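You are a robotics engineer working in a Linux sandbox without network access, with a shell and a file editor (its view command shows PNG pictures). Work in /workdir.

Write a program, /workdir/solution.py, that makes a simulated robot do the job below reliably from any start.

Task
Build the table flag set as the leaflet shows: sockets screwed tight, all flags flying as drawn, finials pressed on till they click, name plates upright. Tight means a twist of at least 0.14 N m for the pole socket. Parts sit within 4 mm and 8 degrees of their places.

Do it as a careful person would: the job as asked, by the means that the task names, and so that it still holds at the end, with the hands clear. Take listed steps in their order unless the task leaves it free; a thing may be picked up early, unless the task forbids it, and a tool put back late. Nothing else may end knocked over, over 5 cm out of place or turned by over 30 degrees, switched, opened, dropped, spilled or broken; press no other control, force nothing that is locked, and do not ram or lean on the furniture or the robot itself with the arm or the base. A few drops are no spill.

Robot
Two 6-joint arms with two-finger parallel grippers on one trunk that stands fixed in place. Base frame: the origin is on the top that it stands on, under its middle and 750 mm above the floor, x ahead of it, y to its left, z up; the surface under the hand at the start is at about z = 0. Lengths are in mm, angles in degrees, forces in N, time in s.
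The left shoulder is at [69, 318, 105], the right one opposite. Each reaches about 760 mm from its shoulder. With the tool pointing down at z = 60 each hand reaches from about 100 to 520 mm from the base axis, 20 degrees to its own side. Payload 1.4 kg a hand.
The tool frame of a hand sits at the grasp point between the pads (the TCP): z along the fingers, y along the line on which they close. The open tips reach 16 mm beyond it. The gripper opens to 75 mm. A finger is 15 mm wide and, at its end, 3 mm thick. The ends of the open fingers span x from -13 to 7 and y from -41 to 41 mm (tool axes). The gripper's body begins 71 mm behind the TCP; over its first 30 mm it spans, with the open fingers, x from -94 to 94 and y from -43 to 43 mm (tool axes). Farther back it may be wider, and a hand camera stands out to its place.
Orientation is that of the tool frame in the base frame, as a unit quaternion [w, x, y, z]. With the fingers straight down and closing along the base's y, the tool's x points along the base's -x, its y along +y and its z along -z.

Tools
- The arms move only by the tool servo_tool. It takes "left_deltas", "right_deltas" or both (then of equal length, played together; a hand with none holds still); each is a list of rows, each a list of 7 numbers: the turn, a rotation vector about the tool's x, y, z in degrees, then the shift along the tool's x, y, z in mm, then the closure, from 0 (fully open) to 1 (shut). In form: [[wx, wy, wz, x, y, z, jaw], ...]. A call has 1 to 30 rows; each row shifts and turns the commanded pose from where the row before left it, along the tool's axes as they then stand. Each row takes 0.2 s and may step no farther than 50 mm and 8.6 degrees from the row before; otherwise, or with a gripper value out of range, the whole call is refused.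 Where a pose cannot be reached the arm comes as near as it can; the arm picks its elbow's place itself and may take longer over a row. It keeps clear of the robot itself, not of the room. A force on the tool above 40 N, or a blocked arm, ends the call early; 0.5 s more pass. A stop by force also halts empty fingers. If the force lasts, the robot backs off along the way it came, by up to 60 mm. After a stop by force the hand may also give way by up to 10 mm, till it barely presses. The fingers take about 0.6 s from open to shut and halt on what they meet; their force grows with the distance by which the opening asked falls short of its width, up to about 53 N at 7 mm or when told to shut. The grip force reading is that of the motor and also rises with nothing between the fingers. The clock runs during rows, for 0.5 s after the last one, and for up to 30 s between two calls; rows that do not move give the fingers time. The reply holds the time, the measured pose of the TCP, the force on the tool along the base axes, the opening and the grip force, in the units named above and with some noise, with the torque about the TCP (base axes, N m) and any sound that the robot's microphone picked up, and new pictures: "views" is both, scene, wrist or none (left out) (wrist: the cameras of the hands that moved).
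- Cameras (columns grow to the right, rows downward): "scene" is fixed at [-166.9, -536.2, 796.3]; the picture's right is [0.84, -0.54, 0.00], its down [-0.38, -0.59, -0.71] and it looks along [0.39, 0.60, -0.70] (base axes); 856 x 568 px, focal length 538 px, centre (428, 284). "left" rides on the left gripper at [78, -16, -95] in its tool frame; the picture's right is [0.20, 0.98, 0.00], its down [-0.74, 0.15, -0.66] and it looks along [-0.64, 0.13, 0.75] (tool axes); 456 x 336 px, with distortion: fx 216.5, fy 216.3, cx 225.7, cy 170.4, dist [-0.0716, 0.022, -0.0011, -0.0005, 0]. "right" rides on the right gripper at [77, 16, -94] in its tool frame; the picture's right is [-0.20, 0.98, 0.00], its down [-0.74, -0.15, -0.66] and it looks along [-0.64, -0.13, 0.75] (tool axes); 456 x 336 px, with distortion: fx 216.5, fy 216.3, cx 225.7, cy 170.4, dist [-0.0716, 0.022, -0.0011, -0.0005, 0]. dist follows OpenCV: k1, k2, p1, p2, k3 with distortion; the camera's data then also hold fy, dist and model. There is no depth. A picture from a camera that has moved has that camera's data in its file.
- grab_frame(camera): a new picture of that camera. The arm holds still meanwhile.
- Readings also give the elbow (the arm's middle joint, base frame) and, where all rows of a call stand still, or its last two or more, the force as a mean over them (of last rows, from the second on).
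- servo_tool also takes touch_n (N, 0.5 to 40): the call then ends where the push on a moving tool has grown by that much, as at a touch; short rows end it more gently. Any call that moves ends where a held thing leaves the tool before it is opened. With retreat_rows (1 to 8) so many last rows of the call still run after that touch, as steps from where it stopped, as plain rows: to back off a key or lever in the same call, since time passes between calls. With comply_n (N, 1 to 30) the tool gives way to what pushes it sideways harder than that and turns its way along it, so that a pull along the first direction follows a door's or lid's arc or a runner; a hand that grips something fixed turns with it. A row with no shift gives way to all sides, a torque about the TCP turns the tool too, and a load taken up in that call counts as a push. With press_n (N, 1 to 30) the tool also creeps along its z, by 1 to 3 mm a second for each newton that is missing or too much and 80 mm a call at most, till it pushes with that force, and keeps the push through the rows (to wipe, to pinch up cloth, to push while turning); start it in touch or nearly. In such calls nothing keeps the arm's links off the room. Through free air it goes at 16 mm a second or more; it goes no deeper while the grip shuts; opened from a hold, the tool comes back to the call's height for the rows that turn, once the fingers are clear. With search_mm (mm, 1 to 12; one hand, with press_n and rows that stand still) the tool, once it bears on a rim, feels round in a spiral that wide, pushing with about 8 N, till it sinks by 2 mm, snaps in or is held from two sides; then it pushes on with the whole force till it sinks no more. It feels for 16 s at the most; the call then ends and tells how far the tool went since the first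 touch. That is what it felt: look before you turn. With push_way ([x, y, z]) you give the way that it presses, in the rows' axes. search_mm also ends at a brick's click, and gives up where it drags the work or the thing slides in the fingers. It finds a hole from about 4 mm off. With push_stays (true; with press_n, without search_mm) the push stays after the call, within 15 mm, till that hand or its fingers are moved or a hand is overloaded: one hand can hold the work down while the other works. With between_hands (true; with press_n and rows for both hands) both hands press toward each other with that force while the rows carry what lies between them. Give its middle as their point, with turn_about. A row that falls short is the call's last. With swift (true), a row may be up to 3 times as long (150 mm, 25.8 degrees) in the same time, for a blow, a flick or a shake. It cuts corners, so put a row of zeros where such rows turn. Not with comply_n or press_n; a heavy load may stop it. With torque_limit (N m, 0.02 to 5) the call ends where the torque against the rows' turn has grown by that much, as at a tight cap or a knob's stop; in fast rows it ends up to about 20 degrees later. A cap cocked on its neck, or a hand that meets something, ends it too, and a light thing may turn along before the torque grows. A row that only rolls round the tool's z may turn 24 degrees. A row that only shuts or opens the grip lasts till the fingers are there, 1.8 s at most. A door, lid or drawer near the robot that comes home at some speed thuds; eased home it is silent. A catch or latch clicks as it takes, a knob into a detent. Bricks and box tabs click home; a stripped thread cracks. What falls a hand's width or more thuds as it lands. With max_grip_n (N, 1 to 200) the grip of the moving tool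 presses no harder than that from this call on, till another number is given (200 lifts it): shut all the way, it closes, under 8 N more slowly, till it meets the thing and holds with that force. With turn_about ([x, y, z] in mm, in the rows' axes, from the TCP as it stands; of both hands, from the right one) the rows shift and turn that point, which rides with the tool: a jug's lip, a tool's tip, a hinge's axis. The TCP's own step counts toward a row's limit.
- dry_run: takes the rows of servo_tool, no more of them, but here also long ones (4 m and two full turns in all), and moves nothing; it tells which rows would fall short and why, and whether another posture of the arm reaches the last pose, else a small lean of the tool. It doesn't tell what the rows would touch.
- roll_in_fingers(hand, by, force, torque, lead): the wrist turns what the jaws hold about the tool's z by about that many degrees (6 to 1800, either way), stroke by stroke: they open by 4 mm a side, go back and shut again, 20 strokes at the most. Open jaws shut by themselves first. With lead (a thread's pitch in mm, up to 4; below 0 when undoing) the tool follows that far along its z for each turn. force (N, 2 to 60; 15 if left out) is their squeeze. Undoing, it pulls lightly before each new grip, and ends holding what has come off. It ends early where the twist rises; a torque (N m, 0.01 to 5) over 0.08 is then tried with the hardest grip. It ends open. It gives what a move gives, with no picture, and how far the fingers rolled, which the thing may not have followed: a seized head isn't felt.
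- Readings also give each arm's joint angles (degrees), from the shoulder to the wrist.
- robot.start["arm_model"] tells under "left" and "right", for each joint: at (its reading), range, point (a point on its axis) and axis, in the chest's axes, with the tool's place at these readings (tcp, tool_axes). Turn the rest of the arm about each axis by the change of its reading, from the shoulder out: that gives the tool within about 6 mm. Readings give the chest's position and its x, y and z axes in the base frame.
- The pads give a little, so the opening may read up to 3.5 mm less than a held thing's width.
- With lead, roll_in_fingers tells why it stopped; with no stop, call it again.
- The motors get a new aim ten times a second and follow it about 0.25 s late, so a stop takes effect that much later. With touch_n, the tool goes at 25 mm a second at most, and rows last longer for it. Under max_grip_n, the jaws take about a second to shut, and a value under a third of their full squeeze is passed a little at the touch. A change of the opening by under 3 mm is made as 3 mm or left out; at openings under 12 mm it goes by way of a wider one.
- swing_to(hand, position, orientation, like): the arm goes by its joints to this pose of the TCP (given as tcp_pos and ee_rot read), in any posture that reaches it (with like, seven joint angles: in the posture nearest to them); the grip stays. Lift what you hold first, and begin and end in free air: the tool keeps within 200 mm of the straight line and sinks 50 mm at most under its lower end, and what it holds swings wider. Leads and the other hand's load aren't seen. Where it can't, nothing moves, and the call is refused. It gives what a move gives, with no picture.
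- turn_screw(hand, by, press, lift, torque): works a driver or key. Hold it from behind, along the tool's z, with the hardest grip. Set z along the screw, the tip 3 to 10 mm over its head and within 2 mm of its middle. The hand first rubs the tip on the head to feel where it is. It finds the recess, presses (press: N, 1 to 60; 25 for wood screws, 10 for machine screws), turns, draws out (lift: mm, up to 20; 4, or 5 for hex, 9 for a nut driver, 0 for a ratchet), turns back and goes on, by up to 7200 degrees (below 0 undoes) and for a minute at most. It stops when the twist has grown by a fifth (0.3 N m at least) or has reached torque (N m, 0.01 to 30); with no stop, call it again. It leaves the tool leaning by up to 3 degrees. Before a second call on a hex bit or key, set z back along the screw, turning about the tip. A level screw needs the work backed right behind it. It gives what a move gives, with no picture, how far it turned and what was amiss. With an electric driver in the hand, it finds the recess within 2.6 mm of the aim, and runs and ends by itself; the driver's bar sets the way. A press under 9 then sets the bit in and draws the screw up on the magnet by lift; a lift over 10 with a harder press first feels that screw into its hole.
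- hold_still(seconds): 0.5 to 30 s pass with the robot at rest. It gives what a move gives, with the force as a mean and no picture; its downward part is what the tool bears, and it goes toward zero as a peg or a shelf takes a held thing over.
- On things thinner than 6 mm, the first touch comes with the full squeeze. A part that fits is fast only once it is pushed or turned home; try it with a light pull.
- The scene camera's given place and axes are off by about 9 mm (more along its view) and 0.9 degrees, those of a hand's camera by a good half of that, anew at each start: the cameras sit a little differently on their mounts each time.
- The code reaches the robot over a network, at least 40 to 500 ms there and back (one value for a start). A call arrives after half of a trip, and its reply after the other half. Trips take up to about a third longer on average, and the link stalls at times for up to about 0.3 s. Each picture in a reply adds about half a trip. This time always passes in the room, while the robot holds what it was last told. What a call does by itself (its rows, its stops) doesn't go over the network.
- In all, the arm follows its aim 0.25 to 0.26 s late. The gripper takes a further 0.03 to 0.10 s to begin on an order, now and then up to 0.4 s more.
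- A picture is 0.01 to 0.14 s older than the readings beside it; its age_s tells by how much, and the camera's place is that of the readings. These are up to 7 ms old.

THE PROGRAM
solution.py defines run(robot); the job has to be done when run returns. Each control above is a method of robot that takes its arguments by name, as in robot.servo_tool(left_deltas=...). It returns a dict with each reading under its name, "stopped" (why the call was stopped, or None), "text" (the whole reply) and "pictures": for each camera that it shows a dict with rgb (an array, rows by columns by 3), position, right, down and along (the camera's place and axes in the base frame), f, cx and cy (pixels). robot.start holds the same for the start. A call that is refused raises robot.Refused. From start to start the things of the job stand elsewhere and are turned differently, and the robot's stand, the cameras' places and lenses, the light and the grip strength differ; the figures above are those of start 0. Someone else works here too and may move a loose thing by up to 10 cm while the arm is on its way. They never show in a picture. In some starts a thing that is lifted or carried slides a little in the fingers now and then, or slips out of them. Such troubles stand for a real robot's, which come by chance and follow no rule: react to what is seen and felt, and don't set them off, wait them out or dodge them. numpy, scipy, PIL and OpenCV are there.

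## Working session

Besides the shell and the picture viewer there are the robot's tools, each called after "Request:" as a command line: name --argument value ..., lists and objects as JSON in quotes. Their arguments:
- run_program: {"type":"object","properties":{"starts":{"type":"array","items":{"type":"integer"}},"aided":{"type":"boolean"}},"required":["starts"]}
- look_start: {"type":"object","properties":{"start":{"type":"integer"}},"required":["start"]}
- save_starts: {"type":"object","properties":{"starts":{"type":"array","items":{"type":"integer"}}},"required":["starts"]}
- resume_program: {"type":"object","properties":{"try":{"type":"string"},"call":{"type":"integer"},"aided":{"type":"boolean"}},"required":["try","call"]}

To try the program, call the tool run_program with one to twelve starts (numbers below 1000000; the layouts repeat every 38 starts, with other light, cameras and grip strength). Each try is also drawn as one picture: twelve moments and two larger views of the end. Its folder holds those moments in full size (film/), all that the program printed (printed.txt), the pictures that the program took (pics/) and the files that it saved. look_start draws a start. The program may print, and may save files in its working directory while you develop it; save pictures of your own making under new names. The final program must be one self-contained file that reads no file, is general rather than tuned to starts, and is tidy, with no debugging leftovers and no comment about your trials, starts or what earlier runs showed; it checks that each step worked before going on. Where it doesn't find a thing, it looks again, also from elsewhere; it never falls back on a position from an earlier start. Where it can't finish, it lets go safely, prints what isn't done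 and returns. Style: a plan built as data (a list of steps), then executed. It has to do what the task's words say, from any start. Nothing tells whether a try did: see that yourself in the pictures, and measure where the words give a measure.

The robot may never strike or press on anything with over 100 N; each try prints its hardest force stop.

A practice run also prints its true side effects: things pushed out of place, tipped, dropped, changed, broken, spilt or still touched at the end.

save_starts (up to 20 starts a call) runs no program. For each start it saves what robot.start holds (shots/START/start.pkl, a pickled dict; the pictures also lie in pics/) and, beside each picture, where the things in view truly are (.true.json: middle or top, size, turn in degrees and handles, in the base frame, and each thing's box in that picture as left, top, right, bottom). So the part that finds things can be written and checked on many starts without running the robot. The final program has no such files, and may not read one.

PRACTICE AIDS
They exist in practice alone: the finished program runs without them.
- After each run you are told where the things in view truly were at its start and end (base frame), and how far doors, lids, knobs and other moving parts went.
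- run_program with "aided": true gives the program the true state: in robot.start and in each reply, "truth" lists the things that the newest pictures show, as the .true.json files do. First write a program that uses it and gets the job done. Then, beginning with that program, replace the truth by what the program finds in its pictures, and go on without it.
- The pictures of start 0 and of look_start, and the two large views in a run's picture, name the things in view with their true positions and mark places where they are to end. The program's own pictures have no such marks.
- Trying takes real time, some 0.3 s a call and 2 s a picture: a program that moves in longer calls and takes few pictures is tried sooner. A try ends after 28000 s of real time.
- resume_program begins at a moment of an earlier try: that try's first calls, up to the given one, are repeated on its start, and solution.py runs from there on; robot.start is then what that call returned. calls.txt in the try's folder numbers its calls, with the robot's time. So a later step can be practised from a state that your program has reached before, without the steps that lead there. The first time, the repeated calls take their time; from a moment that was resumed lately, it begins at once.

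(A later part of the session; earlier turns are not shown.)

```bash
cd /workdir && ./seg.sh 040_start63 638 31 140; ./seg.sh 040_start67 507 32 140; python - <<'EOF'
from tt import *
track('040_start63','flag pole',638,690,(284,117,130))
track('040_start67','flag pole',507,560,(330,-56,130))
EOF
```

```text
== ck 638 clock 1963 cpu 153 next 0 stand the office pole in its socket
## stand the office pole in its socket 0
pole scores 0.82 0.82 (known 0.82 0.82), 4.8 mm from where it was, lean 89
move: left cost 5.7 w 7.7 grasp at [-12.94 0. 99.46] tilt 80 goal [279.95 116.17 36.78] lean 0
confirmed 0.69 0.69 [ 1.55 1.12 -2.34 -0.92 -3.11 0.2 ]
pole board seen 0.39 0.81 [-0.37 -0.48 -0.65] [0.37 0.24 0.24]
pick miss [ 0.58 0.93 3.69 0.07 -0.17 -0.11]
in hand: width 6.9 support 0.80 n 75 [-1.79 0.5 -2.22 -0.79 4.83 0.44] [0.95 0.21 0.35 0.21 1.25 0.93]
pole board seen 0.47 0.95 [-1.47 -0.64 -0.66] [0.37 0.26 0.22]
move: left cost 0.7 w 7.7 grasp at [-14.82 -0.48 101.8 ] tilt 85 goal [279.95 116.17 36.78] lean 0
in hand: width 6.9 support 0.84 n 74 [ 2.44 -0.15 0.11 1.14 -7.18 0.01] [0.91 0.2 0.41 0.24 1.22 0.94]
base seen 0.00 nan [ 0.12 0.04 -0.78] [-0.04 0.12 0. ]
in hand: width 6.9 support 0.83 n 72 [-0. 0.03 0.27 -0.12 0.21 0.12] [0.96 0.22 0.34 0.21 1.26 0.92]
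side view 0.72 n 160 [-2.17 -1.62 0.33] way [-0.63 -0.64 0.44]
side view 0.68 n 54 [1.53 0.37 2.62] way [ 0.54 -0.83 0.12]
in hand: width 6.9 support 0.75 n 182 [-0.75 -0.03 0.02 -0.27 1.25 0.06] [0.37 0.2 0.16 0.13 0.1 0.92]
base seen 0.27 0.68 [-2.07 3.85 -2.51] [-0.37 0.15 0.7 ]
peck [0. 0.] above [0.45 0.28 2.76] reached [ 2.15 -1.11 -11.93] [ 2.15 -1.11 -11.93] [-0.2 1.5 0.9]
lower 5.77785605923934 [ 1.34 -2.12 -6.67 -0.68 -1.45 -0.51] [1.4 1.7 2.8] 40.8 6.9
in hand: width 6.9 support 0.86 n 73 [ 0.51 -0.01 -1.05 0.19 0.34 0.04] [0.94 0.21 0.35 0.2 1.24 0.93]
base seen 0.00 nan [-0.02 -0.2 1.73] [ 0.32 -0.03 -0. ]
pole astray [0.13 3.19]
base seen 0.00 nan [-0.02 -0.2 1.73] [ 0.32 -0.03 -0. ]
base seen 0.53 0.93 [ 2.41 -3.26 2.53] [ 0.24 0.1 -0.53]
seat support 0.36
pole scores 0.83 0.83 (known 0.40 0.40), 128.7 mm from where it was, lean 91
pole scores 0.74 0.74 (known 0.40 0.40), 109.1 mm from where it was, lean 90
in seat? pole -9.662970833685144 [-124.14 36.31 -13.38]
in seat? pole -9.662970833685144 [-124.14 36.31 -13.38]
TROUBLE at call 684 []
stand the office pole in its socket: the pole is not in its seat
== ck 507 clock 1550 cpu 88 next 0 stand the office pole in its socket
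## stand the office pole in its socket 0
pole scores 0.94 0.94 (known 0.94 0.94), 3.0 mm from where it was, lean 2
move: left cost 0.2 w 7.7 grasp at [ 1.57 0.42 62.47] tilt 40 goal [333.2 -68.47 36.39] lean 0
confirmed 0.42 0.42 [ 0.11 -0.16 -0.21 -0.11 -0.13 0.53]
pole board seen 0.86 0.86 [-1.94 1.15 -1.06] [-0.13 0.03 0.36]
pick miss [-1.56 0.9 -0.72 0.29 0.44 0.16]
the pole has slid in the fingers (0.46)
in hand: width 6.8 support 0.62 n 85 [-3.77 0.26 -8.43 0.11 -0.36 0.01] [0.12 0.14 0.17 0.1 0.08 0.95]
pole board seen 0.71 0.84 [-2.56 2.01 -0.5 ] [-0.06 -0.01 0.55]
move: left cost 0.2 w 7.7 grasp at [ 5.27 1.17 69.13] tilt 40 goal [333.2 -68.47 36.39] lean 0
in hand: width 6.8 support 0.59 n 86 [-0.29 -0.06 -0.08 -0.08 0.09 0.18] [0.13 0.13 0.17 0.1 0.09 0.95]
base seen 0.64 0.93 [-1.7 -0.6 -0.53] [ 0.05 0.31 -0.2 ]
in hand: width 6.8 support 0.61 n 86 [ 0.22 -0.14 -0.34 -0.25 -0.37 0.08] [0.12 0.13 0.17 0.1 0.08 0.94]
side view 0.67 n 88 [-2.48 -2.89 -1.02] way [-0.39 -0.87 0.31]
side view 0.61 n 130 [-1.65 -6.6 0.05] way [-0.3 -0.84 0.45]
in hand: width 6.8 support 0.66 n 184 [ 0.68 -0.28 -0.71 -0.46 -0.7 -0.01] [0.1 0.12 0.15 0.07 0.06 0.96]
base seen 0.22 0.66 [-1.44 -1.76 2.23] [0.13 0.02 0.03]
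peck [0. 0.] above [1.2 0.9 3.95] reached [ 1.07 0.4 -10.88] [ 1.07 0.4 -10.88] [-0.2 0.4 2. ]
lower 10.145545918334882 [ 0.76 1.2 -3.18 0.81 -1.82 -0.14] [-0.5 -1.7 6.4] 45.6 6.8
in hand: width 6.8 support 0.51 n 85 [ 0.62 -0.04 0.25 0.13 -0.41 -0.06] [0.12 0.15 0.19 0.12 0.09 0.96]
base seen 0.63 0.88 [ 1.29 1.75 -2.36] [-0.06 -0.09 0.24]
pole astray [1.08 0.65]
base seen 0.56 0.91 [-1.24 -0.47 0.76] [ 0.01 -0.04 -0.22]
base seen 0.08 0.71 [-1.54 2.35 -0.5 ] [-0.08 0.14 -0.53]
seat support 0.47
pole scores 0.49 0.49 (known 0.49 0.49), 2.7 mm from where it was, lean 1
pole scores 0.73 0.91 (known 0.49 0.49), 128.8 mm from where it was, lean 88
in seat? pole -29.113418816580268 [ 41.71 -58.87 -32.98]
in seat? pole -29.113418816580268 [ 41.71 -58.87 -32.98]
TROUBLE at call 556 []
stand the office pole in its socket: the pole is not in its seat
653 (281, 119, 151, -149, 5); 656 (279, 126, 138, -148, 2); 659 (278, 126, 138, -148, 2); 662 (278, 125, 137, -148, 2); 670 (279, 127, 115, -147, 1); 673 (240, 196, 20, -152, 102); 
527 (328, -58, 162, -146, 1); 530 (327, -57, 150, -147, 2); 532 (327, -56, 150, -148, 2); 534 (327, -56, 150, -149, 2); 542 (325, -59, 139, -149, 2); 
```

```bash
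cd /workdir && cat > vq.py <<'EOF'
# vq.py half cols run:call[:kind] ... : crops round the held (either hand) or nearest thing's foot, with believed outlines of it and of near sockets
from vv import *
half,cols=float(sys.argv[1]),int(sys.argv[2]); ims=[]
for a in sys.argv[3:]:
    run,cs,kind,*dz=a.split(':')
    run=run if 'start' in run else '040_start'+run
    for c in cs.split(','):
        v=vload(run,int(c)); ts=[t for t in v.things if kind in t.kind.name and 'board' not in t.kind.name]
        t=v.held if v.held in ts else min(ts,key=lambda t:length(v.pixels([t.pose[:3,3]])[0]-CENTRE)+length(t.pose[:3,3]-v.camera[:3,3]))
        near=[s for s in v.things if s.kind is SOCKET and length(s.pose[:3,3]-t.pose[:3,3])<90]
        ims.append(shot(v,t.at(0,0,float(dz[0]) if dz else 0),half,1000//cols,[t]+near if not os.environ.get('BARE') else [],f'{run[-2:]} {c}{"H" if t is v.held else ""}'))
cv2.imwrite('/workdir/v/a.png',mont(ims,cols))
EOF
sed -i 's/^from vv import \*/from vv import *\nimport os/' vq.py; python - <<'EOF'
from tt import *
print([c for c in vcalls('040_start63') if 640<c<680]); print([c for c in vcalls('040_start67') if 510<c<550])
EOF
python vq.py 70 4 63:653,656,659,662:pole:20 67:521,527,530,532,534,542:pole:20; cat src/d_vision.py
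```

```text
[643, 645, 651, 653, 656, 659, 662, 670, 673, 676, 678]
[513, 518, 525, 527, 530, 532, 534, 542, 545, 549]


# ---------------------------------------------------------------- pictures

FOCAL, CENTRE, FRAME = 240.0, np.array([279.5, 205.5]), (560, 412)


def straighten(picture):
    """A hand camera's picture without its distortion, and which of its pixels are real."""
    lens = np.array([[picture["f"], 0, picture["cx"]], [0, picture.get("fy", picture["f"]), picture["cy"]], [0, 0, 1]])
    ideal = np.array([[FOCAL, 0, CENTRE[0]], [0, FOCAL, CENTRE[1]], [0, 0, 1]])
    u, v = cv2.initUndistortRectifyMap(lens, np.array(picture.get("dist", [0.0] * 5)), None, ideal, FRAME, cv2.CV_32FC1)
    rgb = np.ascontiguousarray(picture["rgb"])
    real = (u > 1) & (u < rgb.shape[1] - 2) & (v > 1) & (v < rgb.shape[0] - 2)
    return cv2.remap(rgb, u, v, cv2.INTER_CUBIC, borderMode=cv2.BORDER_REPLICATE), real


def sample(image, pixels):
    """The image's values at pixels (rows x columns x 2), 0 outside it."""
    return cv2.remap(image, pixels.astype(np.float32), None, cv2.INTER_LINEAR)


def to_pixels(points):
    return np.where(points[..., 2:] > 15, points[..., :2] / np.maximum(points[..., 2:], 15) * FOCAL + CENTRE, -9)


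def to_rays(pixels):
    return np.concatenate([(pixels - CENTRE) / FOCAL, np.ones(pixels.shape[:-1] + (1,))], -1)


class View:
    """A picture with the camera's pose and the pieces of the robot that may hide things in it."""
    sway = 0.6  # how far the camera may be from its place

    def __init__(self, picture):
        self.rgb, self.real = straighten(picture)

    def place(self, tool, camera, gains):
        self.tool, self.camera, self.gains, self.maps = tool, camera, np.float32(gains), {}
        self.covers = gripper_pieces(tool, self.width)
        self.open = np.uint8(255) * self.open_area(2)

    def moved(self, change, sway):
        """The same view with the camera moved, and known to be within sway of there."""
        other = copy.copy(self)
        other.tool, other.camera, other.sway = change @ self.tool, change @ self.camera, sway
        other.covers = [(solid, change @ T) for solid, T in self.covers]
        return other

    def without(self, things):
        """The same view, with no say about the pixels that these things explain."""
        other = copy.copy(self)
        other.open = np.uint8(255) * self.open_area(1, [piece for thing in things for piece in thing.pieces()]) & self.open
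        return other

    def votes(self, colour, pixels):
        """For each pixel a vote from -1 to 1 on the colour, and how much say it has."""
        if colour not in self.maps:
            self.maps[colour] = np.uint8(255 * likeness(self.rgb * self.gains, colour))
        say = sample(self.open, pixels) / np.float32(255)
        return (sample(self.maps[colour], pixels) / np.float32(127.5) - 1) * say, say

    def pixels(self, points):
        return to_pixels(carry(inverse(self.camera), points))

    def shows(self, points):
        """The share of the points that lie in the open part of the picture."""
        return sample(self.open, self.pixels(points)[None]).mean() / 255

    def paint(self, canvas, solid, T, value=1, corner=(0, 0)):
        """Fills the piece's shape in a canvas whose first pixel is the picture's pixel corner."""
        corners = carry(inverse(self.camera) @ T, solid.corners)
        if corners[:, 2].max() > 25:
            flat = to_pixels(corners if corners[:, 2].min() >= 20 else clip_near(corners)) - corner
            cv2.fillConvexPoly(canvas, cv2.convexHull(np.round(flat * 8).astype(np.int32)), value, shift=3)

    def open_area(self, margin, blockers=()):
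        """The pixels that show the room, at least margin from the robot and the blockers."""
        hidden = (~self.real).astype(np.uint8)
        for solid, T in self.covers + list(blockers):
            self.paint(hidden, solid, T)
        return cv2.dilate(hidden, np.ones((2 * margin + 1,) * 2, np.uint8)) == 0

    def depth(self, rays, blockers=()):
        """The depth at which each ray meets the robot or one of the blockers, given as (solid, pose)."""
        nearest = np.full(rays.shape[:-1], np.inf)
        ways = unit(rays.reshape(-1, 3))
        for solid, T in self.covers + list(blockers):
            eye = inverse(T) @ self.camera
            towards = (solid.middle - eye[:3, 3]) @ eye[:3, :3]
            if (ways @ towards).max() > np.sqrt(max(towards @ towards - solid.radius ** 2, 0)) - 1e-6 or length(towards) < solid.radius:
                nearest = np.minimum(nearest, solid.entry(eye[:3, 3], rays @ eye[:3, :3].T))
        return nearest


@dataclass
class Outline:
    """Points on a thing's outline in one view, and the picture's edges that lie across each."""
    points: np.ndarray
    pixels: np.ndarray
    normals: np.ndarray
    piece: np.ndarray
    edges: np.ndarray = None
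    strengths: np.ndarray = None


def trace(solids, T, view, blockers):
    """The part of the outline of solids at pose T that the view can show."""
    to_camera = inverse(view.camera) @ T
    found = []
    for index, solid in enumerate(solids):
        corners = carry(to_camera, solid.corners)
        if solid.colour is None or corners[:, 2].max() < 25:
            continue
        if corners[:, 2].min() < 20:
            corners = clip_near(corners)
        ring = corners[cv2.convexHull(to_pixels(corners).astype(np.float32), returnPoints=False)[:, 0]]
        flat = to_pixels(ring)
        sides = np.roll(flat, -1, 0) - flat
        ends = np.cumsum(length(sides))
        along = np.arange(0.7, ends[-1], np.clip(ends[-1] / 60, 1.5, 7))
        side = np.searchsorted(ends, along)
        share = (1 - (ends[side] - along) / length(sides[side]))[:, None]
        pixels = flat[side] + share * sides[side]
        depth = 1 / ((1 - share) / ring[side, 2:] + share / np.roll(ring, -1, 0)[side, 2:])
        found.append(np.column_stack([pixels, depth, unit(sides[side])[:, ::-1] * (1, -1), np.full(len(side), index)]))
    found = np.concatenate(found + [np.zeros((0, 6))])
    found = found[(np.abs(found[:, :2] - CENTRE) < CENTRE - 3).all(1)]
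    found = found[view.real[found[:, 1].astype(int), found[:, 0].astype(int)]]
    pixels, depth, normals, piece = found[:, :2], found[:, 2], found[:, 3:5], found[:, 5].astype(int)
    rays = to_rays(np.stack([pixels + 2.5 * normals, pixels - 2.5 * normals, pixels + 0.8 * normals]))
    keep = np.ones(len(found), bool)
    eye = inverse(to_camera)
    for index, solid in enumerate(solids):
        alike = np.array([other.colour == solid.colour != "rim" for other in solids])[piece]
        keep &= (solid.entry(eye[:3, 3], rays[2] @ eye[:3, :3].T) >= np.where(alike, np.inf, depth - 0.5)) | (piece == index)
    if keep.any():
        keep &= (view.depth(rays[:2], blockers) > depth - 2).all(0)
    return Outline(carry(eye, rays_at(pixels, depth)[keep]), pixels[keep], normals[keep], piece[keep])


def rays_at(pixels, depth):
    return to_rays(pixels) * depth[:, None]


def clip_near(corners, near=20.0):
    """The corners of what is left of a convex piece beyond the camera's near plane."""
    front, behind = corners[corners[:, 2] >= near][:, None], corners[corners[:, 2] < near][None]
    cuts = front + (behind - front) * (front[..., 2:] - near) / (front[..., 2:] - behind[..., 2:])
    return np.concatenate([front[:, 0], cuts.reshape(-1, 3)])


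def find_edges(outline, solids, view, reach):
    """Notes the four likeliest edges across each outline point, weighed by the colours beside them."""
    steps = np.arange(-reach - 3, reach + 3.1, 0.5)
    across = outline.pixels[:, None] + outline.normals[:, None] * steps[:, None]
    along = outline.normals[:, None, ::-1] * (0.8, -0.8)
    profile = sum(sample(view.rgb, across + k * along).astype(np.float32) for k in (-1, 0, 1)) / 3
    slope = length(profile[:, 7:-5] - profile[:, 5:-7])
    level = length(profile[:, 6:-6]) + 60
    strength = slope / (slope + 0.06 * level)
    colours = np.array([solid.colour or "" for solid in solids])[outline.piece]
    for colour in set(colours) & set(COLOURS):
        rows = colours == colour
        share = likeness(profile[rows] * view.gains, colour)
        inside, outside = np.maximum(share[:, :-12], share[:, 3:-9]), (share[:, 12:] + share[:, 10:-2]) / 2
        strength[rows] *= (0.12 + 0.88 * inside) * (1 - (0 if colour == "pale" else 0.8) * outside)
    before, here, after = slope[:, :-2], slope[:, 1:-1], slope[:, 2:]
    peaks = np.where((here > before) & (here >= after), strength[:, 1:-1], 0)
    places = steps[7:-7] + 0.25 * (before - after) / np.minimum(before + after - 2 * here, -1e-6)
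    best = np.argsort(-peaks, 1)[:, :4]
    outline.strengths = np.take_along_axis(peaks, best, 1)
    outline.edges = np.where(outline.strengths > 0, np.take_along_axis(places, best, 1), 0)


def outline_motion(outline, T, view, centre):
    """How far each outline point moves across its edge (pixels) for each part of a nudge of T round the centre."""
    world = carry(T, outline.points)
    local = carry(inverse(view.camera), world)
    pull = np.column_stack([outline.normals, -(outline.normals * local[:, :2]).sum(1) / local[:, 2]])
    pull = (pull * FOCAL / local[:, 2:]) @ view.camera[:3, :3].T
    return np.column_stack([pull, np.radians(np.cross(world - centre, pull))])


@dataclass
class Fit:
    pose: np.ndarray
    support: float = 0.0
    count: int = 0
    spread: np.ndarray = None


def fit_outline(solids, start, views, slack, blockers=(), reaches=(6, 3, 2), prior=None, pivot=(0, 0, 0)):
    """Moves solids from the start pose till their outline lies on the pictures' edges.

    slack is how far (mm and degrees, outer axes, round the pivot) the pose may be from the prior.
    The fit's support is the share of the outline that lies on an edge."""
    T, prior, about = start, start if prior is None else prior, shift(*pivot)
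    weights = np.concatenate([1 / np.asarray(slack, float) ** 2, np.repeat([1 / view.sway ** 2 for view in views], 3)])
    state, result = np.zeros(len(weights)), Fit(start, spread=np.asarray(slack, float))
    for reach in reaches:
        rows, edges, strengths = [], [], []
        for k, view in enumerate(views):
            outline = trace(solids, T, view, blockers)
            if len(outline.points) < 4:
                continue
            find_edges(outline, solids, view, reach + (1 if len(views) > 1 else 0))
            motion = outline_motion(outline, T, view, (T @ about)[:3, 3])
            rows.append(np.zeros((len(motion), len(weights))))
            rows[-1][:, :6], rows[-1][:, 6 + 3 * k:9 + 3 * k] = motion, motion[:, :3]
            edges.append(outline.edges)
            strengths.append(outline.strengths)
        if not rows:
            return Fit(T, spread=result.spread)
        rows, edges, strengths = map(np.concatenate, (rows, edges, strengths))
        away = np.concatenate([offset(T @ about, prior @ about), np.zeros(3 * len(views))])
        state[:6] = 0
        for blur in np.geomspace(reach / 1.6, max(0.45, reach / 5), 6):
            belief = strengths * np.exp(-0.5 * ((edges - (rows @ state)[:, None]) / blur) ** 2)
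            trust = belief.sum(1) / (belief.sum(1) + 0.15)
            target = (belief * edges).sum(1) / (belief.sum(1) + 1e-9)
            weighted = rows.T * (trust / (1.5 * blur) ** 2)
            normal = weighted @ rows + np.diag(weights)
            state = np.linalg.solve(normal, weighted @ target - weights * away)
        T = nudge(T @ about, state[:6]) @ inverse(about)
        close = (strengths * np.exp(-0.5 * ((edges - (rows @ state)[:, None]) / 0.8) ** 2)).max(1)
        result = Fit(T, float(np.minimum(close / 0.45, 1).mean()), len(rows), np.sqrt(np.diag(np.linalg.inv(normal))[:6]))
    return result


def best_shift(solids, T, views, reach):
    """The pose moved, by up to reach and without turning, to where the outline of the solids lies best on the views' edges."""
    steps = np.arange(-reach, reach + 0.1, reach / 20)
    moves = np.column_stack(grid(steps, steps, steps))
    worth = -0.06 * (length(moves) / reach) ** 2
    for view in views:
        bare = copy.copy(view)
        bare.covers = []
        outline = trace(solids, T, bare, ())
        if len(outline.points) > 8:
            middle = carry(T, outline.points).mean(0)
            slides = view.pixels(middle + moves) - view.pixels([middle])
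            span = int(min(np.abs(slides).max(), 40)) + 1
            pixels = outline.pixels[:, None] + np.column_stack(grid(*[np.arange(-span, span + 1)] * 2))[:, ::-1]
            across, along = (length(sample(view.rgb, pixels + way[:, None]).astype(np.float32) - sample(view.rgb, pixels - way[:, None]))
                             for way in (0.8 * outline.normals, outline.normals[:, ::-1] * (0.8, -0.8)))
            slope = np.maximum(across - along, 0)
            votes = (slope / (slope + 0.08 * (length(sample(view.rgb, pixels).astype(np.float32)) + 60)) - 0.2) * sample(view.open, pixels) / 255
            scores = cv2.dilate(np.float32(votes.mean(0).reshape(2 * span + 1, -1)), np.ones((1 + 2 * (len(views) > 1),) * 2, np.uint8))
            worth += sample(cv2.GaussianBlur(scores, (0, 0), 0.6), (slides + span).reshape(len(steps), -1, 2)).ravel()
    return shift(*moves[worth.argmax()]) @ TTraceback (most recent call last):
  File "/workdir/vq.py", line 9, in <module>
    v=vload(run,int(c)); ts=[t for t in v.things if kind in t.kind.name and 'board' not in t.kind.name]
  File "/workdir/vv.py", line 7, in vload
    d=pickle.load(open(f'/workdir/runs/{run}/views/{call:04d}.pkl','rb')); v=unpack(d); v.things=[Thing(KINDS[n],p) for n,p,h in d['things']]; v.held=next((t for t,x in zip(v.things,d['things']) if x[2]),None); return v
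                  ~~~~^^^^^^^^^^^^^^^^^^^^^^^^^^^^^^^^^^^^^^^^^^^^^^^^^^
FileNotFoundError: [Errno 2] No such file or directory: '/workdir/runs/040_start67/views/0521.pkl'
```

```bash
cd /workdir && python vq.py 70 4 63:653,656,659,662:pole:20 67:525,530,532,534:pole:20 67:542:pole:30 69:$(python -c "
from tt import *
print(','.join(map(str,[c for c in vcalls('040_start69') if 425<c<440][-3:])))"):pole:20
```

```text
(no output)
```

View /workdir/v/a.png

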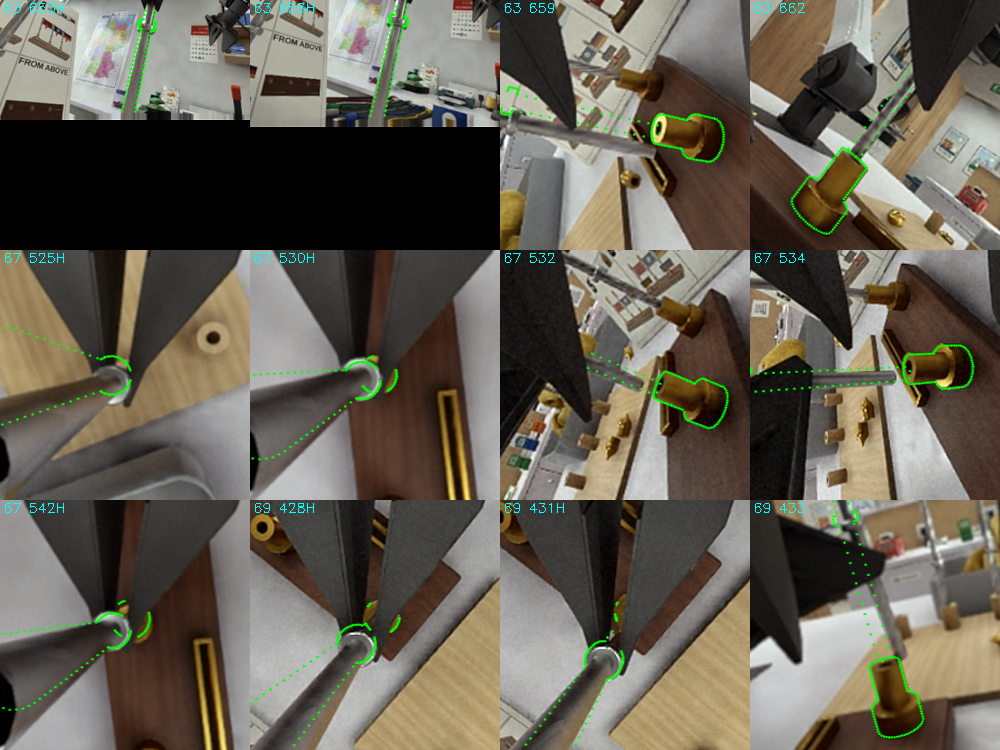

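```bash
cd /workdir && ./seg.sh 040_start69 744 62 130 | grep -v "board seen\|confirmed\|pick miss\|^##"; ./seg.sh 040_start69 994 80 130 | grep -v "board seen\|confirmed\|pick miss\|^##"; cat src/q_finials.py; python - <<'EOF'
from tt import *
track('040_start69','office flag',658,902)
track('040_start69','finial',994,1120,(337,-77,200))
track('040_start69','flag pole',621,1120,(337,-77,20))
EOF
```

```text
== ck 744 clock 2089 cpu 123 next 0 fly the office flag
office flag scores 0.86 0.90 (known 0.86 0.90), 8.2 mm from where it was, lean 90
office flag scores 0.86 0.90 (known 0.86 0.90), 8.5 mm from where it was, lean 90
move: right cost 15.0 w 14.6 grasp at [-4.37 13.46 20.07] tilt 80 goal [334.83 36.19 119.26] lean 0
in hand: width 13.3 support 0.78 n 214 [ 1.3 0.13 1.19 -0.6 0.32 -0.47] [0.46 0.12 0.18 0.13 0.25 0.25]
move: right cost 3.8 w 14.6 grasp at [-5.71 16.76 17.98] tilt 80 goal [334.83 36.19 119.26] lean 0
flag yaw -150.00000000000006 14.6 22
in hand: width 13.3 support 0.83 n 214 [-1.4 -0.02 -1.09 0.5 -0.39 -0.57] [0.5 0.12 0.18 0.13 0.27 0.27]
side view 0.87 n 234 [ 0.86 0.55 -2.19] way [-0.75 0.59 0.29]
in hand: width 13.3 support 0.84 n 391 [-0.07 0.04 -0.01 0.04 0.1 -0.05] [0.25 0.09 0.11 0.09 0.17 0.1 ]
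top seen 0.89 n 185 [ 1.19 0.42 -0.75] [0.25 0.23 0.11] from foot [ 2.24 1.27 -4.07]
peck [0. 0.] above [-0.82 -0.83 2.64] reached [ -0.67 0.49 -13.58] [ -0.67 0.49 -13.58] [-0.6 -1.4 2.2]
lower 49.76900771505538 [ 2.82 2.61 -11.65 2. -1.65 -0.29] [ 0.1 -0.8 2. ] 7.3 13.6
TROUBLE at call 777 []
fly the office flag: the office flag sticks on its way down
in hand: width 13.6 support 0.80 n 214 [-0.09 -0.1 -0.42 0.3 1.46 -0.94] [0.49 0.11 0.19 0.14 0.27 0.25]
in hand: width 13.6 support 0.81 n 216 [ 1.49 0.09 1.54 -0.9 0.22 0.35] [0.48 0.11 0.19 0.14 0.25 0.25]
set down miss [ 0.61 0.3 -1.11 0.18 0.04 0.08]
== ck 786 clock 2203 cpu 127 next 0 fly the office flag
office flag scores 0.84 0.87 (known 0.84 0.87), 3.0 mm from where it was, lean 90
move: right cost 14.0 w 14.6 grasp at [-4.83 11.96 17.16] tilt 90 goal [334.83 36.19 119.26] lean 0
in hand: width 13.3 support 0.87 n 218 [ 1.68 -0.17 -0.49 0.27 -0.29 -0.47] [0.47 0.1 0.27 0.16 0.23 0.21]
move: right cost 4.0 w 14.6 grasp at [-5.7 14.21 18.05] tilt 90 goal [334.83 36.19 119.26] lean 0
flag yaw -150.00000000000006 14.6 22
in hand: width 13.3 support 0.85 n 218 [ 0.15 0.1 0.33 -0.24 -0.27 -0.18] [0.4 0.1 0.24 0.14 0.21 0.2 ]
side view 0.76 n 256 [ 0.11 0.62 -1.87] way [-0.74 0.46 0.49]
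in hand: width 13.3 support 0.86 n 394 [-0.06 0.03 -0.01 -0.05 -0.06 -0.06] [0.24 0.08 0.15 0.09 0.14 0.1 ]
top seen 0.89 n 171 [ 5.54 3.64 -0.63] [0.29 0.29 0.21] from foot [ 4.63 4.06 -5.92]
peck [0. 0.] above [ 0.26 -0.02 2.36] reached [ 0.29 -1.04 -12.1 ] [ 0.29 -1.04 -12.1 ] [-0.2 0.3 3.2]
lower 50.49344179517226 [ 0.74 1.49 -12.36 1.77 -1.24 0. ] [ 0.4 -1.2 2.3] 7.4 13.8
TROUBLE at call 812 []
fly the office flag: the office flag sticks on its way down
in hand: width 13.8 support 0.86 n 219 [ 0.63 -0.21 0.19 0.2 1.87 0.03] [0.38 0.1 0.23 0.13 0.2 0.18]
== ck 814 clock 2270 cpu 130 next 0 fly the office flag
move: right cost 4.3 w 14.6 grasp at [-5.92 14.82 17.11] tilt 92 goal [334.83 36.19 119.26] lean 0
flag yaw -160.00000000000003 14.6 22
in hand: width 13.6 support 0.82 n 219 [ 0.03 -0.01 0.03 -0.1 -0.28 -0.09] [0.39 0.1 0.24 0.14 0.21 0.19]
side view 0.80 n 258 [ 0.15 0.71 -2.13] way [-0.73 0.57 0.36]
in hand: width 13.6 support 0.85 n 398 [-0.28 0.04 -0.13 0.07 0.25 -0.12] [0.24 0.08 0.15 0.1 0.16 0.1 ]
top seen 0.82 n 194 [ 5.49 4.52 -6.47] [0.31 0.23 0.2 ] from foot [ 6.23 4.95 -9.76]
peck [0. 0.] above [0.45 0.25 3.42] reached [ 0.63 -0.11 -12.89] [ 0.63 -0.11 -12.89] [0.7 0.3 1.9]
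lower 50.61495373496689 [ 0.31 1.07 -6.02 2.93 -2.11 -0.1 ] [-0.7 0.5 2.7] 7.4 13.8
TROUBLE at call 826 []
fly the office flag: the office flag sticks on its way down
in hand: width 13.8 support 0.85 n 220 [ 0.59 -0.11 0.23 -0.13 2.3 -0.95] [0.38 0.1 0.24 0.14 0.19 0.18]
in hand: width 13.8 support 0.81 n 220 [ 0.22 0.01 0.15 -0.1 0.33 0.31] [0.4 0.1 0.27 0.15 0.22 0.19]
set down miss [-0.7 0.19 -0.46 -0.15 0.05 -0.2 ]
== ck 836 clock 2322 cpu 131 next 0 fly the office flag
office flag scores 0.76 0.80 (known 0.76 0.80), 4.2 mm from where it was, lean 90
move: right cost 14.3 w 14.6 grasp at [-4.83 11.96 17.16] tilt 90 goal [334.83 36.19 119.26] lean 0
in hand: width 13.3 support 0.90 n 217 [ 0.89 -0.22 -0.13 0.14 -0.55 -0.37] [0.42 0.1 0.25 0.15 0.21 0.19]
move: right cost 3.9 w 14.6 grasp at [-5.87 14.84 17.42] tilt 89 goal [334.83 36.19 119.26] lean 0
== ck 994 clock 2749 cpu 145 next 0 press on the Germany finial
finial scores 0.79 0.94 (known 0.79 0.94), 1.6 mm from where it was, lean 104
shove -10.0 18.360449328817356 left 14.639146486127068 22.51479163626169
shove left [462. 427.2 7.37] [44.32 -7.81 0. ] 30.0
pushed [0.12 1.82 0.33 0.29 0.26 0.27]
finial scores 0.86 0.99 (known 0.05 0.21), 28.4 mm from where it was, lean 86
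finial scores 0.80 0.96 (known 0.04 0.18), 28.9 mm from where it was, lean 85
shove -130.0 7.940878978899779 left 9.029651474707283 19.54767337450254
shove -110.00000000000001 9.573868980123924 left 9.029651474707283 20.51398207574104
shove -90.00000000000001 12.506190235383164 left 5.529651474707283 24.442759008557914
shove -70.00000000000001 20.530515904971665 left 5.529651474707283 26.193334589056235
shove -50.00000000000001 14.059647197042757 left 9.029651474707283 33.149903560988264
shove -30.00000000000003 16.006813944953336 left 12.529651474707283 44.47340103831539
shove -10.0 15.678836290353189 left 12.529651474707283 36.9183881245487
shove 9.999999999999977 17.113975745320374 left 12.529651474707283 21.29224150368003
shove left [478.16 413.05 7.57] [-28.93 -34.47 0. ] 42.0
pushed [ 0.54 2.5 -0.9 0.41 0.29 0.3 ]
finial scores 0.83 0.98 (known 0.05 0.25), 22.6 mm from where it was, lean 105
finial scores 0.79 0.95 (known 0.05 0.27), 22.5 mm from where it was, lean 104
move: left cost 14.1 w 15.2 grasp at [-12.27 0. 14.58] tilt 82 goal [201.88 6.86 7.7 ] lean 86
in hand: width 15.4 support 0.87 n 47 [ 0.53 -0. 0.89 -0.26 -2.74 0.01] [0.69 0.17 0.68 0.59 1.21 0.98]
move: left cost 9.0 w 15.2 grasp at [-10.4 0.01 15.24] tilt 85 goal [203.72 -0. 7.7 ] lean 86
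in hand: width 15.4 support 0.96 n 46 [ 0.25 -0.01 0.1 0.04 0.96 -0.01] [0.7 0.16 0.64 0.55 1.23 0.98]
set down miss [-1.24 1.96 0.76 0.67 0.34 0.04]
finial scores 0.81 0.96 (known 0.81 0.96), 4.6 mm from where it was, lean 86
move: right cost 3.9 w 15.2 grasp at [-11.31 0. 14.92] tilt 60 goal [338.32 -72.17 185.39] lean 0
in hand: width 15.4 support 0.83 n 59 [ 0.68 -0.14 -0.18 -0.17 -1.18 -0.01] [0.84 0.18 0.09 0.54 0.75 0.99]
move: right cost 0.9 w 15.2 grasp at [-10.92 0.13 14.08] tilt 59 goal [338.32 -72.17 185.39] lean 0
in hand: width 15.4 support 0.84 n 80 [-0.75 -0.04 -0.25 -0.41 -0.77 -0.05] [0.81 0.2 0.09 0.53 0.58 0.99]
side view 0.78 n 134 [-1.35 2.06 1.17] way [-0.89 0.21 0.4 ]
in hand: width 15.4 support 0.89 n 121 [ 0.12 -0. 0.04 0.05 0.34 -0.04] [0.37 0.16 0.08 0.53 0.52 0.99]
top seen 0.79 n 220 [ 0.47 -1.76 -1.63] [0.1 0.33 0.08] from foot [-1.22 -1.69 -5.24]
peck [0. 0.] above [ 1.3 -0.55 1.67] reached [ 0.64 1.19 -7.69] [ 0.64 1.19 -7.69] [6.9 1.9 4. ]
press 9 [ 0.7 -0.89 -1.92] [-2.3 0. 7.8] 15.0 
press 15 [ 0.32 -0.73 -3.22] [-0.8 0.9 13. ] 15.0 
press 20 [ 1.25 -0.06 -5.75] [-1.4 1.1 17. ] 15.0 
press 24 [ 2.78 -1.28 -9.77] [-0.9 2.5 21. ] 15.0 
press 27 [ 4.29 -0.85 -10.8 ] [-1.9 1.8 24.4] 15.0 
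press 30 [ 4.5 -0.72 -11.22] [ 0.4 0.9 28.3] 15.0 
press 33 [ 5.07 -0.59 -12.06] [-0.4 1.9 30.6] 15.0 
TROUBLE at call 1085 []
press on the Germany finial: the finial doesn't click
in hand: width 15.0 support 0.85 n 59 [ 0.56 -0.04 0.95 1.59 -1.46 0.04] [0.9 0.2 0.09 0.57 1.36 0.99]
== ck 1086 clock 2993 cpu 157 next 0 press on the Germany finial
move: right cost 0.9 w 15.2 grasp at [-10.8 0.22 13.57] tilt 57 goal [338.32 -72.17 185.39] lean 0
in hand: width 15.0 support 0.86 n 59 [-0.37 -0.22 0.03 -0.82 0.11 -0.11] [0.88 0.19 0.08 0.59 1.34 0.99]
side view 0.78 n 135 [-0.39 2.48 0.71] way [-0.89 0.23 0.4 ]
in hand: width 15.0 support 0.90 n 118 [-0.22 0.04 -0. 0.11 0.29 -0.05] [0.37 0.17 0.08 0.55 0.49 0.99]
top seen 0.80 n 212 [ 3.58 -0.71 -0.9 ] [0.11 0.34 0.09] from foot [ 3.97 -1.32 -6.32]
peck [0. 0.] above [0.51 0.78 3.31] reached [ 0.36 0.82 -8.31] [ 0.36 0.82 -8.31] [ 3. -0.4 2.6]
press 9 [ 0.32 -1.15 -1.96] [-1.8 1.7 7.2] 15.0 
press 15 [ 0.8 -1.29 -3.26] [ 1.3 0.5 15.3] 15.0 
press 20 [ 1.31 -1.98 -5.49] [-0.1 1. 18.3] 15.0 
press 24 [ 1.32 -2.35 -9.59] [ 0.7 1.1 22.6] 15.0 
press 27 [ 2.13 -2.04 -10.32] [-0.9 0.9 24.4] 15.0 
press 30 [ 2.69 -1.92 -11.19] [-3.8 0.5 26.6] 15.0 
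press 33 [ 3.11 -2.21 -11.6 ] [-3.3 1.5 30.3] 15.2 
TROUBLE at call 1108 []
press on the Germany finial: the finial doesn't click
in hand: width 15.0 support 0.91 n 77 [-0.16 0.3 0.21 1.05 -0.38 0.1 ] [0.82 0.2 0.09 0.51 0.57 0.99]
in hand: width 15.0 support 0.88 n 56 [ 1.17 -0.27 -0.03 0.22 0.07 -0.04] [0.91 0.2 0.09 0.66 1.43 0.99]
set down miss [ 0.14 -1.47 -0.31 -0.31 -0.05 -0.01]
== ck 1117 clock 3068 cpu 158 next 0 press on the Germany finial
finial scores 0.80 0.95 (known 0.80 0.95), 4.1 mm from where it was, lean 83
finial scores 0.83 0.96 (known 0.83 0.96), 4.1 mm from where it was, lean 84
move: right cost 4.0 w 15.2 grasp at [-11.31 0. 14.92] tilt 60 goal [338.32 -72.17 185.39] lean 0
in hand: width 15.4 support 0.85 n 78 [ 1.01 -0.15 -0.15 0.06 0.44 -0.03] [0.8 0.19 0.1 0.53 0.64 0.99]
move: right cost 0.9 w 15.2 grasp at [-11.63 0.15 13.85] tilt 60 goal [338.32 -72.17 185.39] lean 0
in hand: width 15.4 support 0.85 n 62 [-1.01 -0.04 -0.7 0.02 -1.7 -0.07] [0.79 0.18 0.09 0.54 0.71 0.98]


# ---------------------------------------------------------------- finials

FINIAL_GRIPS = Grips(FINIAL, 15.2, 27, 25, lambda x, height, tilt, depth: ((height - 10) / 4) ** 2 + (tilt / 60) ** 2 + ((depth - 7) / 7) ** 2,
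                     [0], (7, 9.5, 12), ROUND, np.arange(-135, 136, 7.5), (3, 6, 9.5, 11, 12.5))
FINIAL_END_GRIPS = Grips(FINIAL, 27.5, 40, 10, lambda x, height, tilt, depth: 2 + ((depth - 6) / 7) ** 2,
                         [0], [0], (0, 180), np.arange(-180, 180, 7.5), (6, 9.5, 12), shift(z=13.75) @ turn(X, 90))
FINIAL_RESTS = ((FINIAL.rests[0], (0, 8, -8, 15, -15)), (FINIAL.rests[1], LYING_LEANS))
FINIAL_SEATED = POLE_TOP - 9
PRESSES = (9, 15, 20, 24, 27, 30, 33)


def lowest_tip(grasps, width):
    """How low the fingers reach beside the part that they hold, in its frame."""
    tips = moved_balls(grasps, gripper_balls(1, width)[:2 * len(FINGER_BALLS)])
    return np.where(length(tips[..., :2]) < width / 2 + 4, tips[..., 2] - tips[..., 3], 99).min(-1)


def leaning_top(cell, k):
    """Where a pole's top is to be expected: the weight of the cloth tips it a little in its socket."""
    return seat(cell, STUDS[k], POLE_TOP) @ shift(x=3.5)


def finial_errand(cell, finial, k):
    goals = all_round(leaning_top(cell, k) @ shift(z=FINIAL_SEATED - POLE_TOP))

    def move(arm, grips, grasps, costs):
        fit = (lean(grasps) > 100) & (lowest_tip(grasps, grips.width) > -2) & (grips is FINIAL_GRIPS)
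        return cheapest_move(cell, arm, finial, grips, grasps[fit], costs[fit], goals, 0, LIFT, force=27)

    return Errand(finial, (FINIAL_GRIPS,), LOW_LIFT, move, FINIAL_RESTS)


def press_finial(cell, k):
    """Puts a finial on a pole and presses ever harder till it is heard to click."""
    if (FINIAL, k) in cell.mounted:
        return
    move = fetch(cell, FINIAL, finial_errand, k)
    arm, finial = move.arm, move.arm.held
    arm.heard = ""
    insert(cell, move, Thing(CLAD_TOP, leaning_top(cell, k)), POLE_TOP - FINIAL_SEATED, (1.2, 1.2), 8, watched=True)
    arm.set_opening(0, max_grip_n=200)
    entered = arm.tool[:3, 3]
    for force in PRESSES:
        if "snap" in arm.heard or length(arm.tool[:3, 3] - entered) > 16:
            break
        push(arm, force)
        print("    press", force, arm.tool[:3, 3] - entered, arm.force, arm.width, arm.heard)
    push(arm, 0)
    if "snap" not in arm.heard:
        arm.glide(shift(z=20) @ arm.tool, 4)
        raise Trouble("the finial doesn't click")
    arm.settle(arm.solve(pose(arm.tool[:3, :3], entered - 2.5 * UP)))
    let_go(arm)
    finial.pose, cell.mounted[FINIAL, k] = leaning_top(cell, k) @ shift(z=FINIAL_SEATED - POLE_TOP), finial
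    withdraw(arm)
658 (246, -259, 9, -41, 91); 672 (246, -260, 49, -40, 91); 674 (169, -22, 43, 89, 90); 681 (167, -23, 4, 89, 90); 695 (169, -20, 4, 89, 90); 764 (168, -16, 42, 88, 90); 767 (313, 65, 227, 120, 0); 769 (313, 65, 226, 120, 0); 779 (320, 70, 234, 119, 0); 781 (168, -24, 40, 74, 90); 789 (168, -21, 4, 73, 90); 801 (168, -18, 43, 73, 90); 804 (314, 66, 229, 120, 1); 806 (314, 66, 228, 120, 1); 814 (320, 70, 236, 120, 1); 818 (319, 69, 226, 110, 1); 828 (327, 74, 230, 109, 1); 830 (165, -23, 42, 74, 90); 838 (168, -21, 4, 73, 90); 851 (168, -19, 42, 73, 90); 855 (314, 65, 227, 120, 1); 857 (314, 65, 226, 120, 1); 867 (318, 70, 231, 120, 1); 869 (318, 70, 230, 120, 1); 884 (315, 69, 147, 119, 2); 898 (334, -15, 146, -90, 3); 
996 (335, 25, 199, -148, 2); 1067 (335, 25, 199, -148, 2) (338, -79, 212, 16, 2); 1086 (335, 24, 199, -148, 2) (343, -77, 218, 16, 3); 1090 (335, -77, 214, 16, 2) (335, 24, 199, -148, 2); 1092 (335, -78, 214, 16, 2) (335, 24, 199, -148, 2); 1110 (334, 24, 199, -148, 2) (341, -79, 226, 15, 3); 1112 (334, 24, 199, -148, 2); 
621 (336, -75, 115, 104, 180); 655 (336, -77, 115, 106, 178); 727 (336, -77, 115, 105, 178); 779 (336, -78, 115, 105, 178); 1086 (338, -77, 115, 104, 178); 1110 (338, -76, 115, 103, 178); 
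```

```bash
cd /workdir && ./seg.sh 040_start69 836 30 130 | grep "lower\|peck\|top seen\|flag seen\|push\|yaw"; for r in runs/040_*; do awk -v r=${r##*_} '/flag yaw/{y=$3" "$5} /move:/{g=$0; sub(/.*grasp at/,"",g); sub(/goal.*/,"",g)} /^## /{f=($2=="fly")} f&&/ lower /{if(y){printf "\n%s %s %s: ",r,y,g; y=""}; printf "%.0f ",$2}' $r/out.txt; done | sed 's/  */ /g; s/00000*[0-9]* / /; s/99999*[0-9]* / /'
```

```text
flag yaw -150.00000000000006 14.6 22
top seen 0.84 n 165 [ 4.38 4.75 -0.21] [0.29 0.3 0.21] from foot [ 5.12 6.02 -4.02]
peck [0. 0.] above [-0.78 1.34 3.11] reached [-2.38 2.45 0.16] [-4.15 3.42 0.8 ] [1.8 1.4 2.8]
top seen 0.84 n 199 [-3.84 -5.01 -0.18] [0.21 0.21 0.13] from foot [-3.68 -4.75 -8.06]
peck [0. 0.] above [-0.31 0.43 2.01] reached [ -1.04 1.03 -14.03] [ -1.04 1.03 -14.03] [-0.1 0.1 2.4]
lower 33.10413656538236 [ -0.29 0.06 -27.34 -0.37 0.35 0. ] [-1.2 -1.4 3.5] 6.6 13.6
lower 6.926731187166482 [ 0.53 0.6 -53.56 -0.25 0.23 -0.02] [ 0.1 -0.3 3.7] 7.0 13.6
lower 6.5110954016560925 [ 2.13 1.74 -54.7 1.89 -1.49 -0.12] [0.8 1.2 3.4] 7.1 13.8
flag seen 0.69 0.75 [ -1.95 0.77 -1.89 3.18 0.16 -151.3 ]
push left -151.31661782437854 30.0 58
pushed [-1.18 -0.17 -1.2 0.02 -0.01 -0.12]
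flag seen 0.49 0.66 [ 1.35 -0.29 -1.05 0.51 3.12 -0.32]

start66 -2.046558127029485e-16 28 [-6.36 -3.72 41.61] tilt 50 : 40 18 -2 
start66 -2.046558127029485e-16 28 [-5.88 -3.08 39.4 ] tilt 50 : 41 18 -1 
start66 -160. 22 [-5.49 11.43 16.99] tilt 88 : 36 13 -2 
start69 -1.876849444558809e-15 28 [-5.72 -2.7 40.71] tilt 50 : 35 12 -1 
start69 -170. 22 [-6.17 15.16 24.74] tilt 99 : 38 15 0 
start69 -150. 22 [-5.71 16.76 17.98] tilt 80 : 50 
start69 -150. 22 [-5.7 14.21 18.05] tilt 90 : 50 
start69 -160. 22 [-5.92 14.82 17.11] tilt 92 : 51 
start69 -150. 22 [-5.87 14.84 17.42] tilt 89 : 33 7 7 
start70 2.2967418219356426e-15 28 [-7.96 -5.8 37.92] tilt 51 : 39 15 -1 
start70 119. 22 [-6.38 15.91 30.29] tilt 81 : 40 16 -1 
start70 -20.0 22 [-5.58 15.37 38.36] tilt 69 : 39 16 -3 
start71 100. 22 [-6.91 12.41 38.92] tilt 90 : 34 9 -2 
start71 110. 22 [-5.21 14.64 46.01] tilt 81 : 40 16 -3 
start71 -170. 22 [-5.77 16.59 37.79] tilt 71 : 42 18 -2 
start73 -70. 28 [ -8.36 -11.45 51.31] tilt 59 : 37 13 -2 
start73 129. 22 [-5.89 14.85 16.6 ] tilt 89 : 37 13 -2 
start73 -19. 22 [-6.38 15.26 30.38] tilt 78 : 41 19 -2 
start75 8.649007795158433e-16 28 [ 8.05 -2.61 49.62] tilt 40 : 41 17 -1 
start75 8.649007795158433e-16 28 [-6.5 -2.94 42.07] tilt 49 : 34 10 -1 
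start75 100.0 22 [-6.18 17.02 31.81] tilt 79 : 40 17 -0 
start76 -9.10615846244872e-15 22 [-5.41 14.28 40.22] tilt 89 : 39 16 -1 
start76 -10. 22 [-5.22 14.45 32.92] tilt 81 : 40 18 -0 
start76 150.0 22 [ -5.61 -15.5 28.16] tilt 90 : 40 17 -0 
start77 -2.2854278748687092e-14 28 [-8.2 -5.14 36.15] tilt 50 : 37 16 -2 
start77 -149. 22 [-6.84 15.66 35.57] tilt 71 : 38 14 -2 
start77 -2.2854278748687092e-14 22 [-5.93 14.43 40.35] tilt 90 : 37 16 16 
```

```bash
cd /workdir && c=$(grep "^== ck" runs/040_start73/out.txt | grep "Germany finial" | head -1 | awk '{print $3}'); ./seg.sh 040_start73 $c 22 150; echo; c=$(grep "^== ck" runs/040_start77/out.txt | grep "check that" | head -1 | awk '{print $3}'); ./seg.sh 040_start77 $c 14; grep "^== ck" runs/040_start77/out.txt | tail -12 | cut -c1-80;  python - <<'EOF'
from tt import *
track('040_start77','office flag',700,1120)
track('040_start77','chinese',700,1120)
EOF
```

```text
== ck 808 clock 2470 cpu 128 next 0 press on the Germany finial
## press on the Germany finial 0
finial scores 0.80 0.92 (known 0.66 0.62), 8.0 mm from where it was, lean 82
finial scores 0.87 0.95 (known 0.65 0.60), 7.8 mm from where it was, lean 86
move: left cost 6.9 w 15.2 grasp at [-8.22 4.74 11.42] tilt 68 goal [319.44 85.42 185.71] lean 0
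confirmed 0.92 0.95 [ 0.17 0.15 -0.23 1.87 0.93 0.52]
pole board seen 0.95 0.99 [-1.78 -1.9 0.07] [ 0.1 -0.05 0.44]
pick miss [-0.82 -1.6 0.49 -0.06 0.4 0.11]
in hand: width 15.4 support 0.87 n 78 [ 0.69 -0.03 0.67 -0.28 -0.55 0.04] [0.73 0.16 0.18 0.49 0.55 0.99]
pole board seen 0.94 0.98 [ 0.04 -2.17 -0.12] [ 0.13 -0.05 0.26]
TROUBLE at call 824 []
press on the Germany finial: no way is found to move the finial
in hand: width 15.4 support 0.86 n 79 [-0.23 0. -0.04 -0.01 0.18 -0.01] [0.74 0.17 0.17 0.48 0.54 0.99]
== ck 825 clock 2517 cpu 130 next 0 press on the Germany finial
## press on the Germany finial 1
TROUBLE at call 825 []
press on the Germany finial: no way is found to move the finial
in hand: width 15.4 support 0.88 n 78 [ 0.15 -0.01 0.03 -0.06 0.05 0.02] [0.74 0.17 0.18 0.49 0.54 0.99]
TROUBLE at call 826 []
put the part down: there is no place to leave the finial
== ck 826 clock 2518 cpu 131 next 0 press on the Germany finial
## press on the Germany finial 2

== ck 1032 clock 2856 cpu 132 next 0 check that all flags still fly as drawn
## check that all flags still fly as drawn 0
flag seen 0.70 0.84 [ 1.22 1.52 -2.11 -0.07 3.51 18.39]
push left 18.40835670620462 30.0 14
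pushed [-0.68 -0.46 -1.18 0.05 0.17 0.16]
flag seen 0.59 0.92 [ 0.98 1.85 -1.6 -0.17 3.15 -0.82]
flag seen 0.55 0.66 [ 0.77 2.71 -2.42 -1.08 3.34 24.18]
TROUBLE at call 1054 []
check that all flags still fly as drawn: no finger gets to the office flag
== ck 1054 clock 2911 cpu 135 next 0 check that all flags still fly as drawn
## check that all flags still fly as drawn 1
flag seen 0.72 0.85 [ 1.7 0.97 -1.82 0.22 3.53 -0.77]
flag seen 0.53 0.63 [ 0.86 2.52 -2.39 -1.16 3.08 24.13]
TROUBLE at call 1064 []
== ck 758 clock 2169 cpu 115 next 0 press on the China finial
== ck 801 clock 2288 cpu 118 next 0 press on the office finial
== ck 880 clock 2484 cpu 122 next 0 press on the Germany finial
== ck 897 clock 2530 cpu 124 next 0 press on the office finial
== ck 955 clock 2670 cpu 128 next 0 stand the China plate in its slot
== ck 996 clock 2774 cpu 131 next 0 stand the Germany plate in its slot
== ck 1032 clock 2856 cpu 132 next 0 check that all flags still fly as drawn
== ck 1054 clock 2911 cpu 135 next 0 check that all flags still fly as drawn
== ck 1064 clock 2941 cpu 137 next 0 check that all flags still fly as drawn
== ck 1074 clock 2971 cpu 139 next 0 check that all flags still fly as drawn
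== ck 1084 clock 3001 cpu 142 next 0 check that all flags still fly as drawn
== ck 1096 clock 3033 cpu 144 next 0 check that all flags still fly as drawn
708 (294, 28, 146, -7, 4); 720 (293, 24, 146, -14, 4); 732 (294, 29, 146, -7, 4); 743 (292, 23, 146, -15, 4); 755 (294, 28, 146, -8, 4); 803 (293, 28, 146, -8, 4); 832 (293, 26, 146, -8, 4); 843 (293, 26, 146, -7, 4); 862 (292, 29, 146, -3, 3); 880 (292, 31, 146, -1, 3); 957 (293, 32, 146, -1, 3); 987 (293, 32, 146, -2, 3); 989 (292, 46, 146, 13, 4); 
708 (189, 63, 146, 10, 4); 803 (188, 62, 146, 11, 3); 843 (189, 62, 146, 11, 3); 987 (189, 62, 146, 10, 3); 996 (190, 56, 146, 3, 3); 1030 (190, 57, 146, 3, 3); 
```

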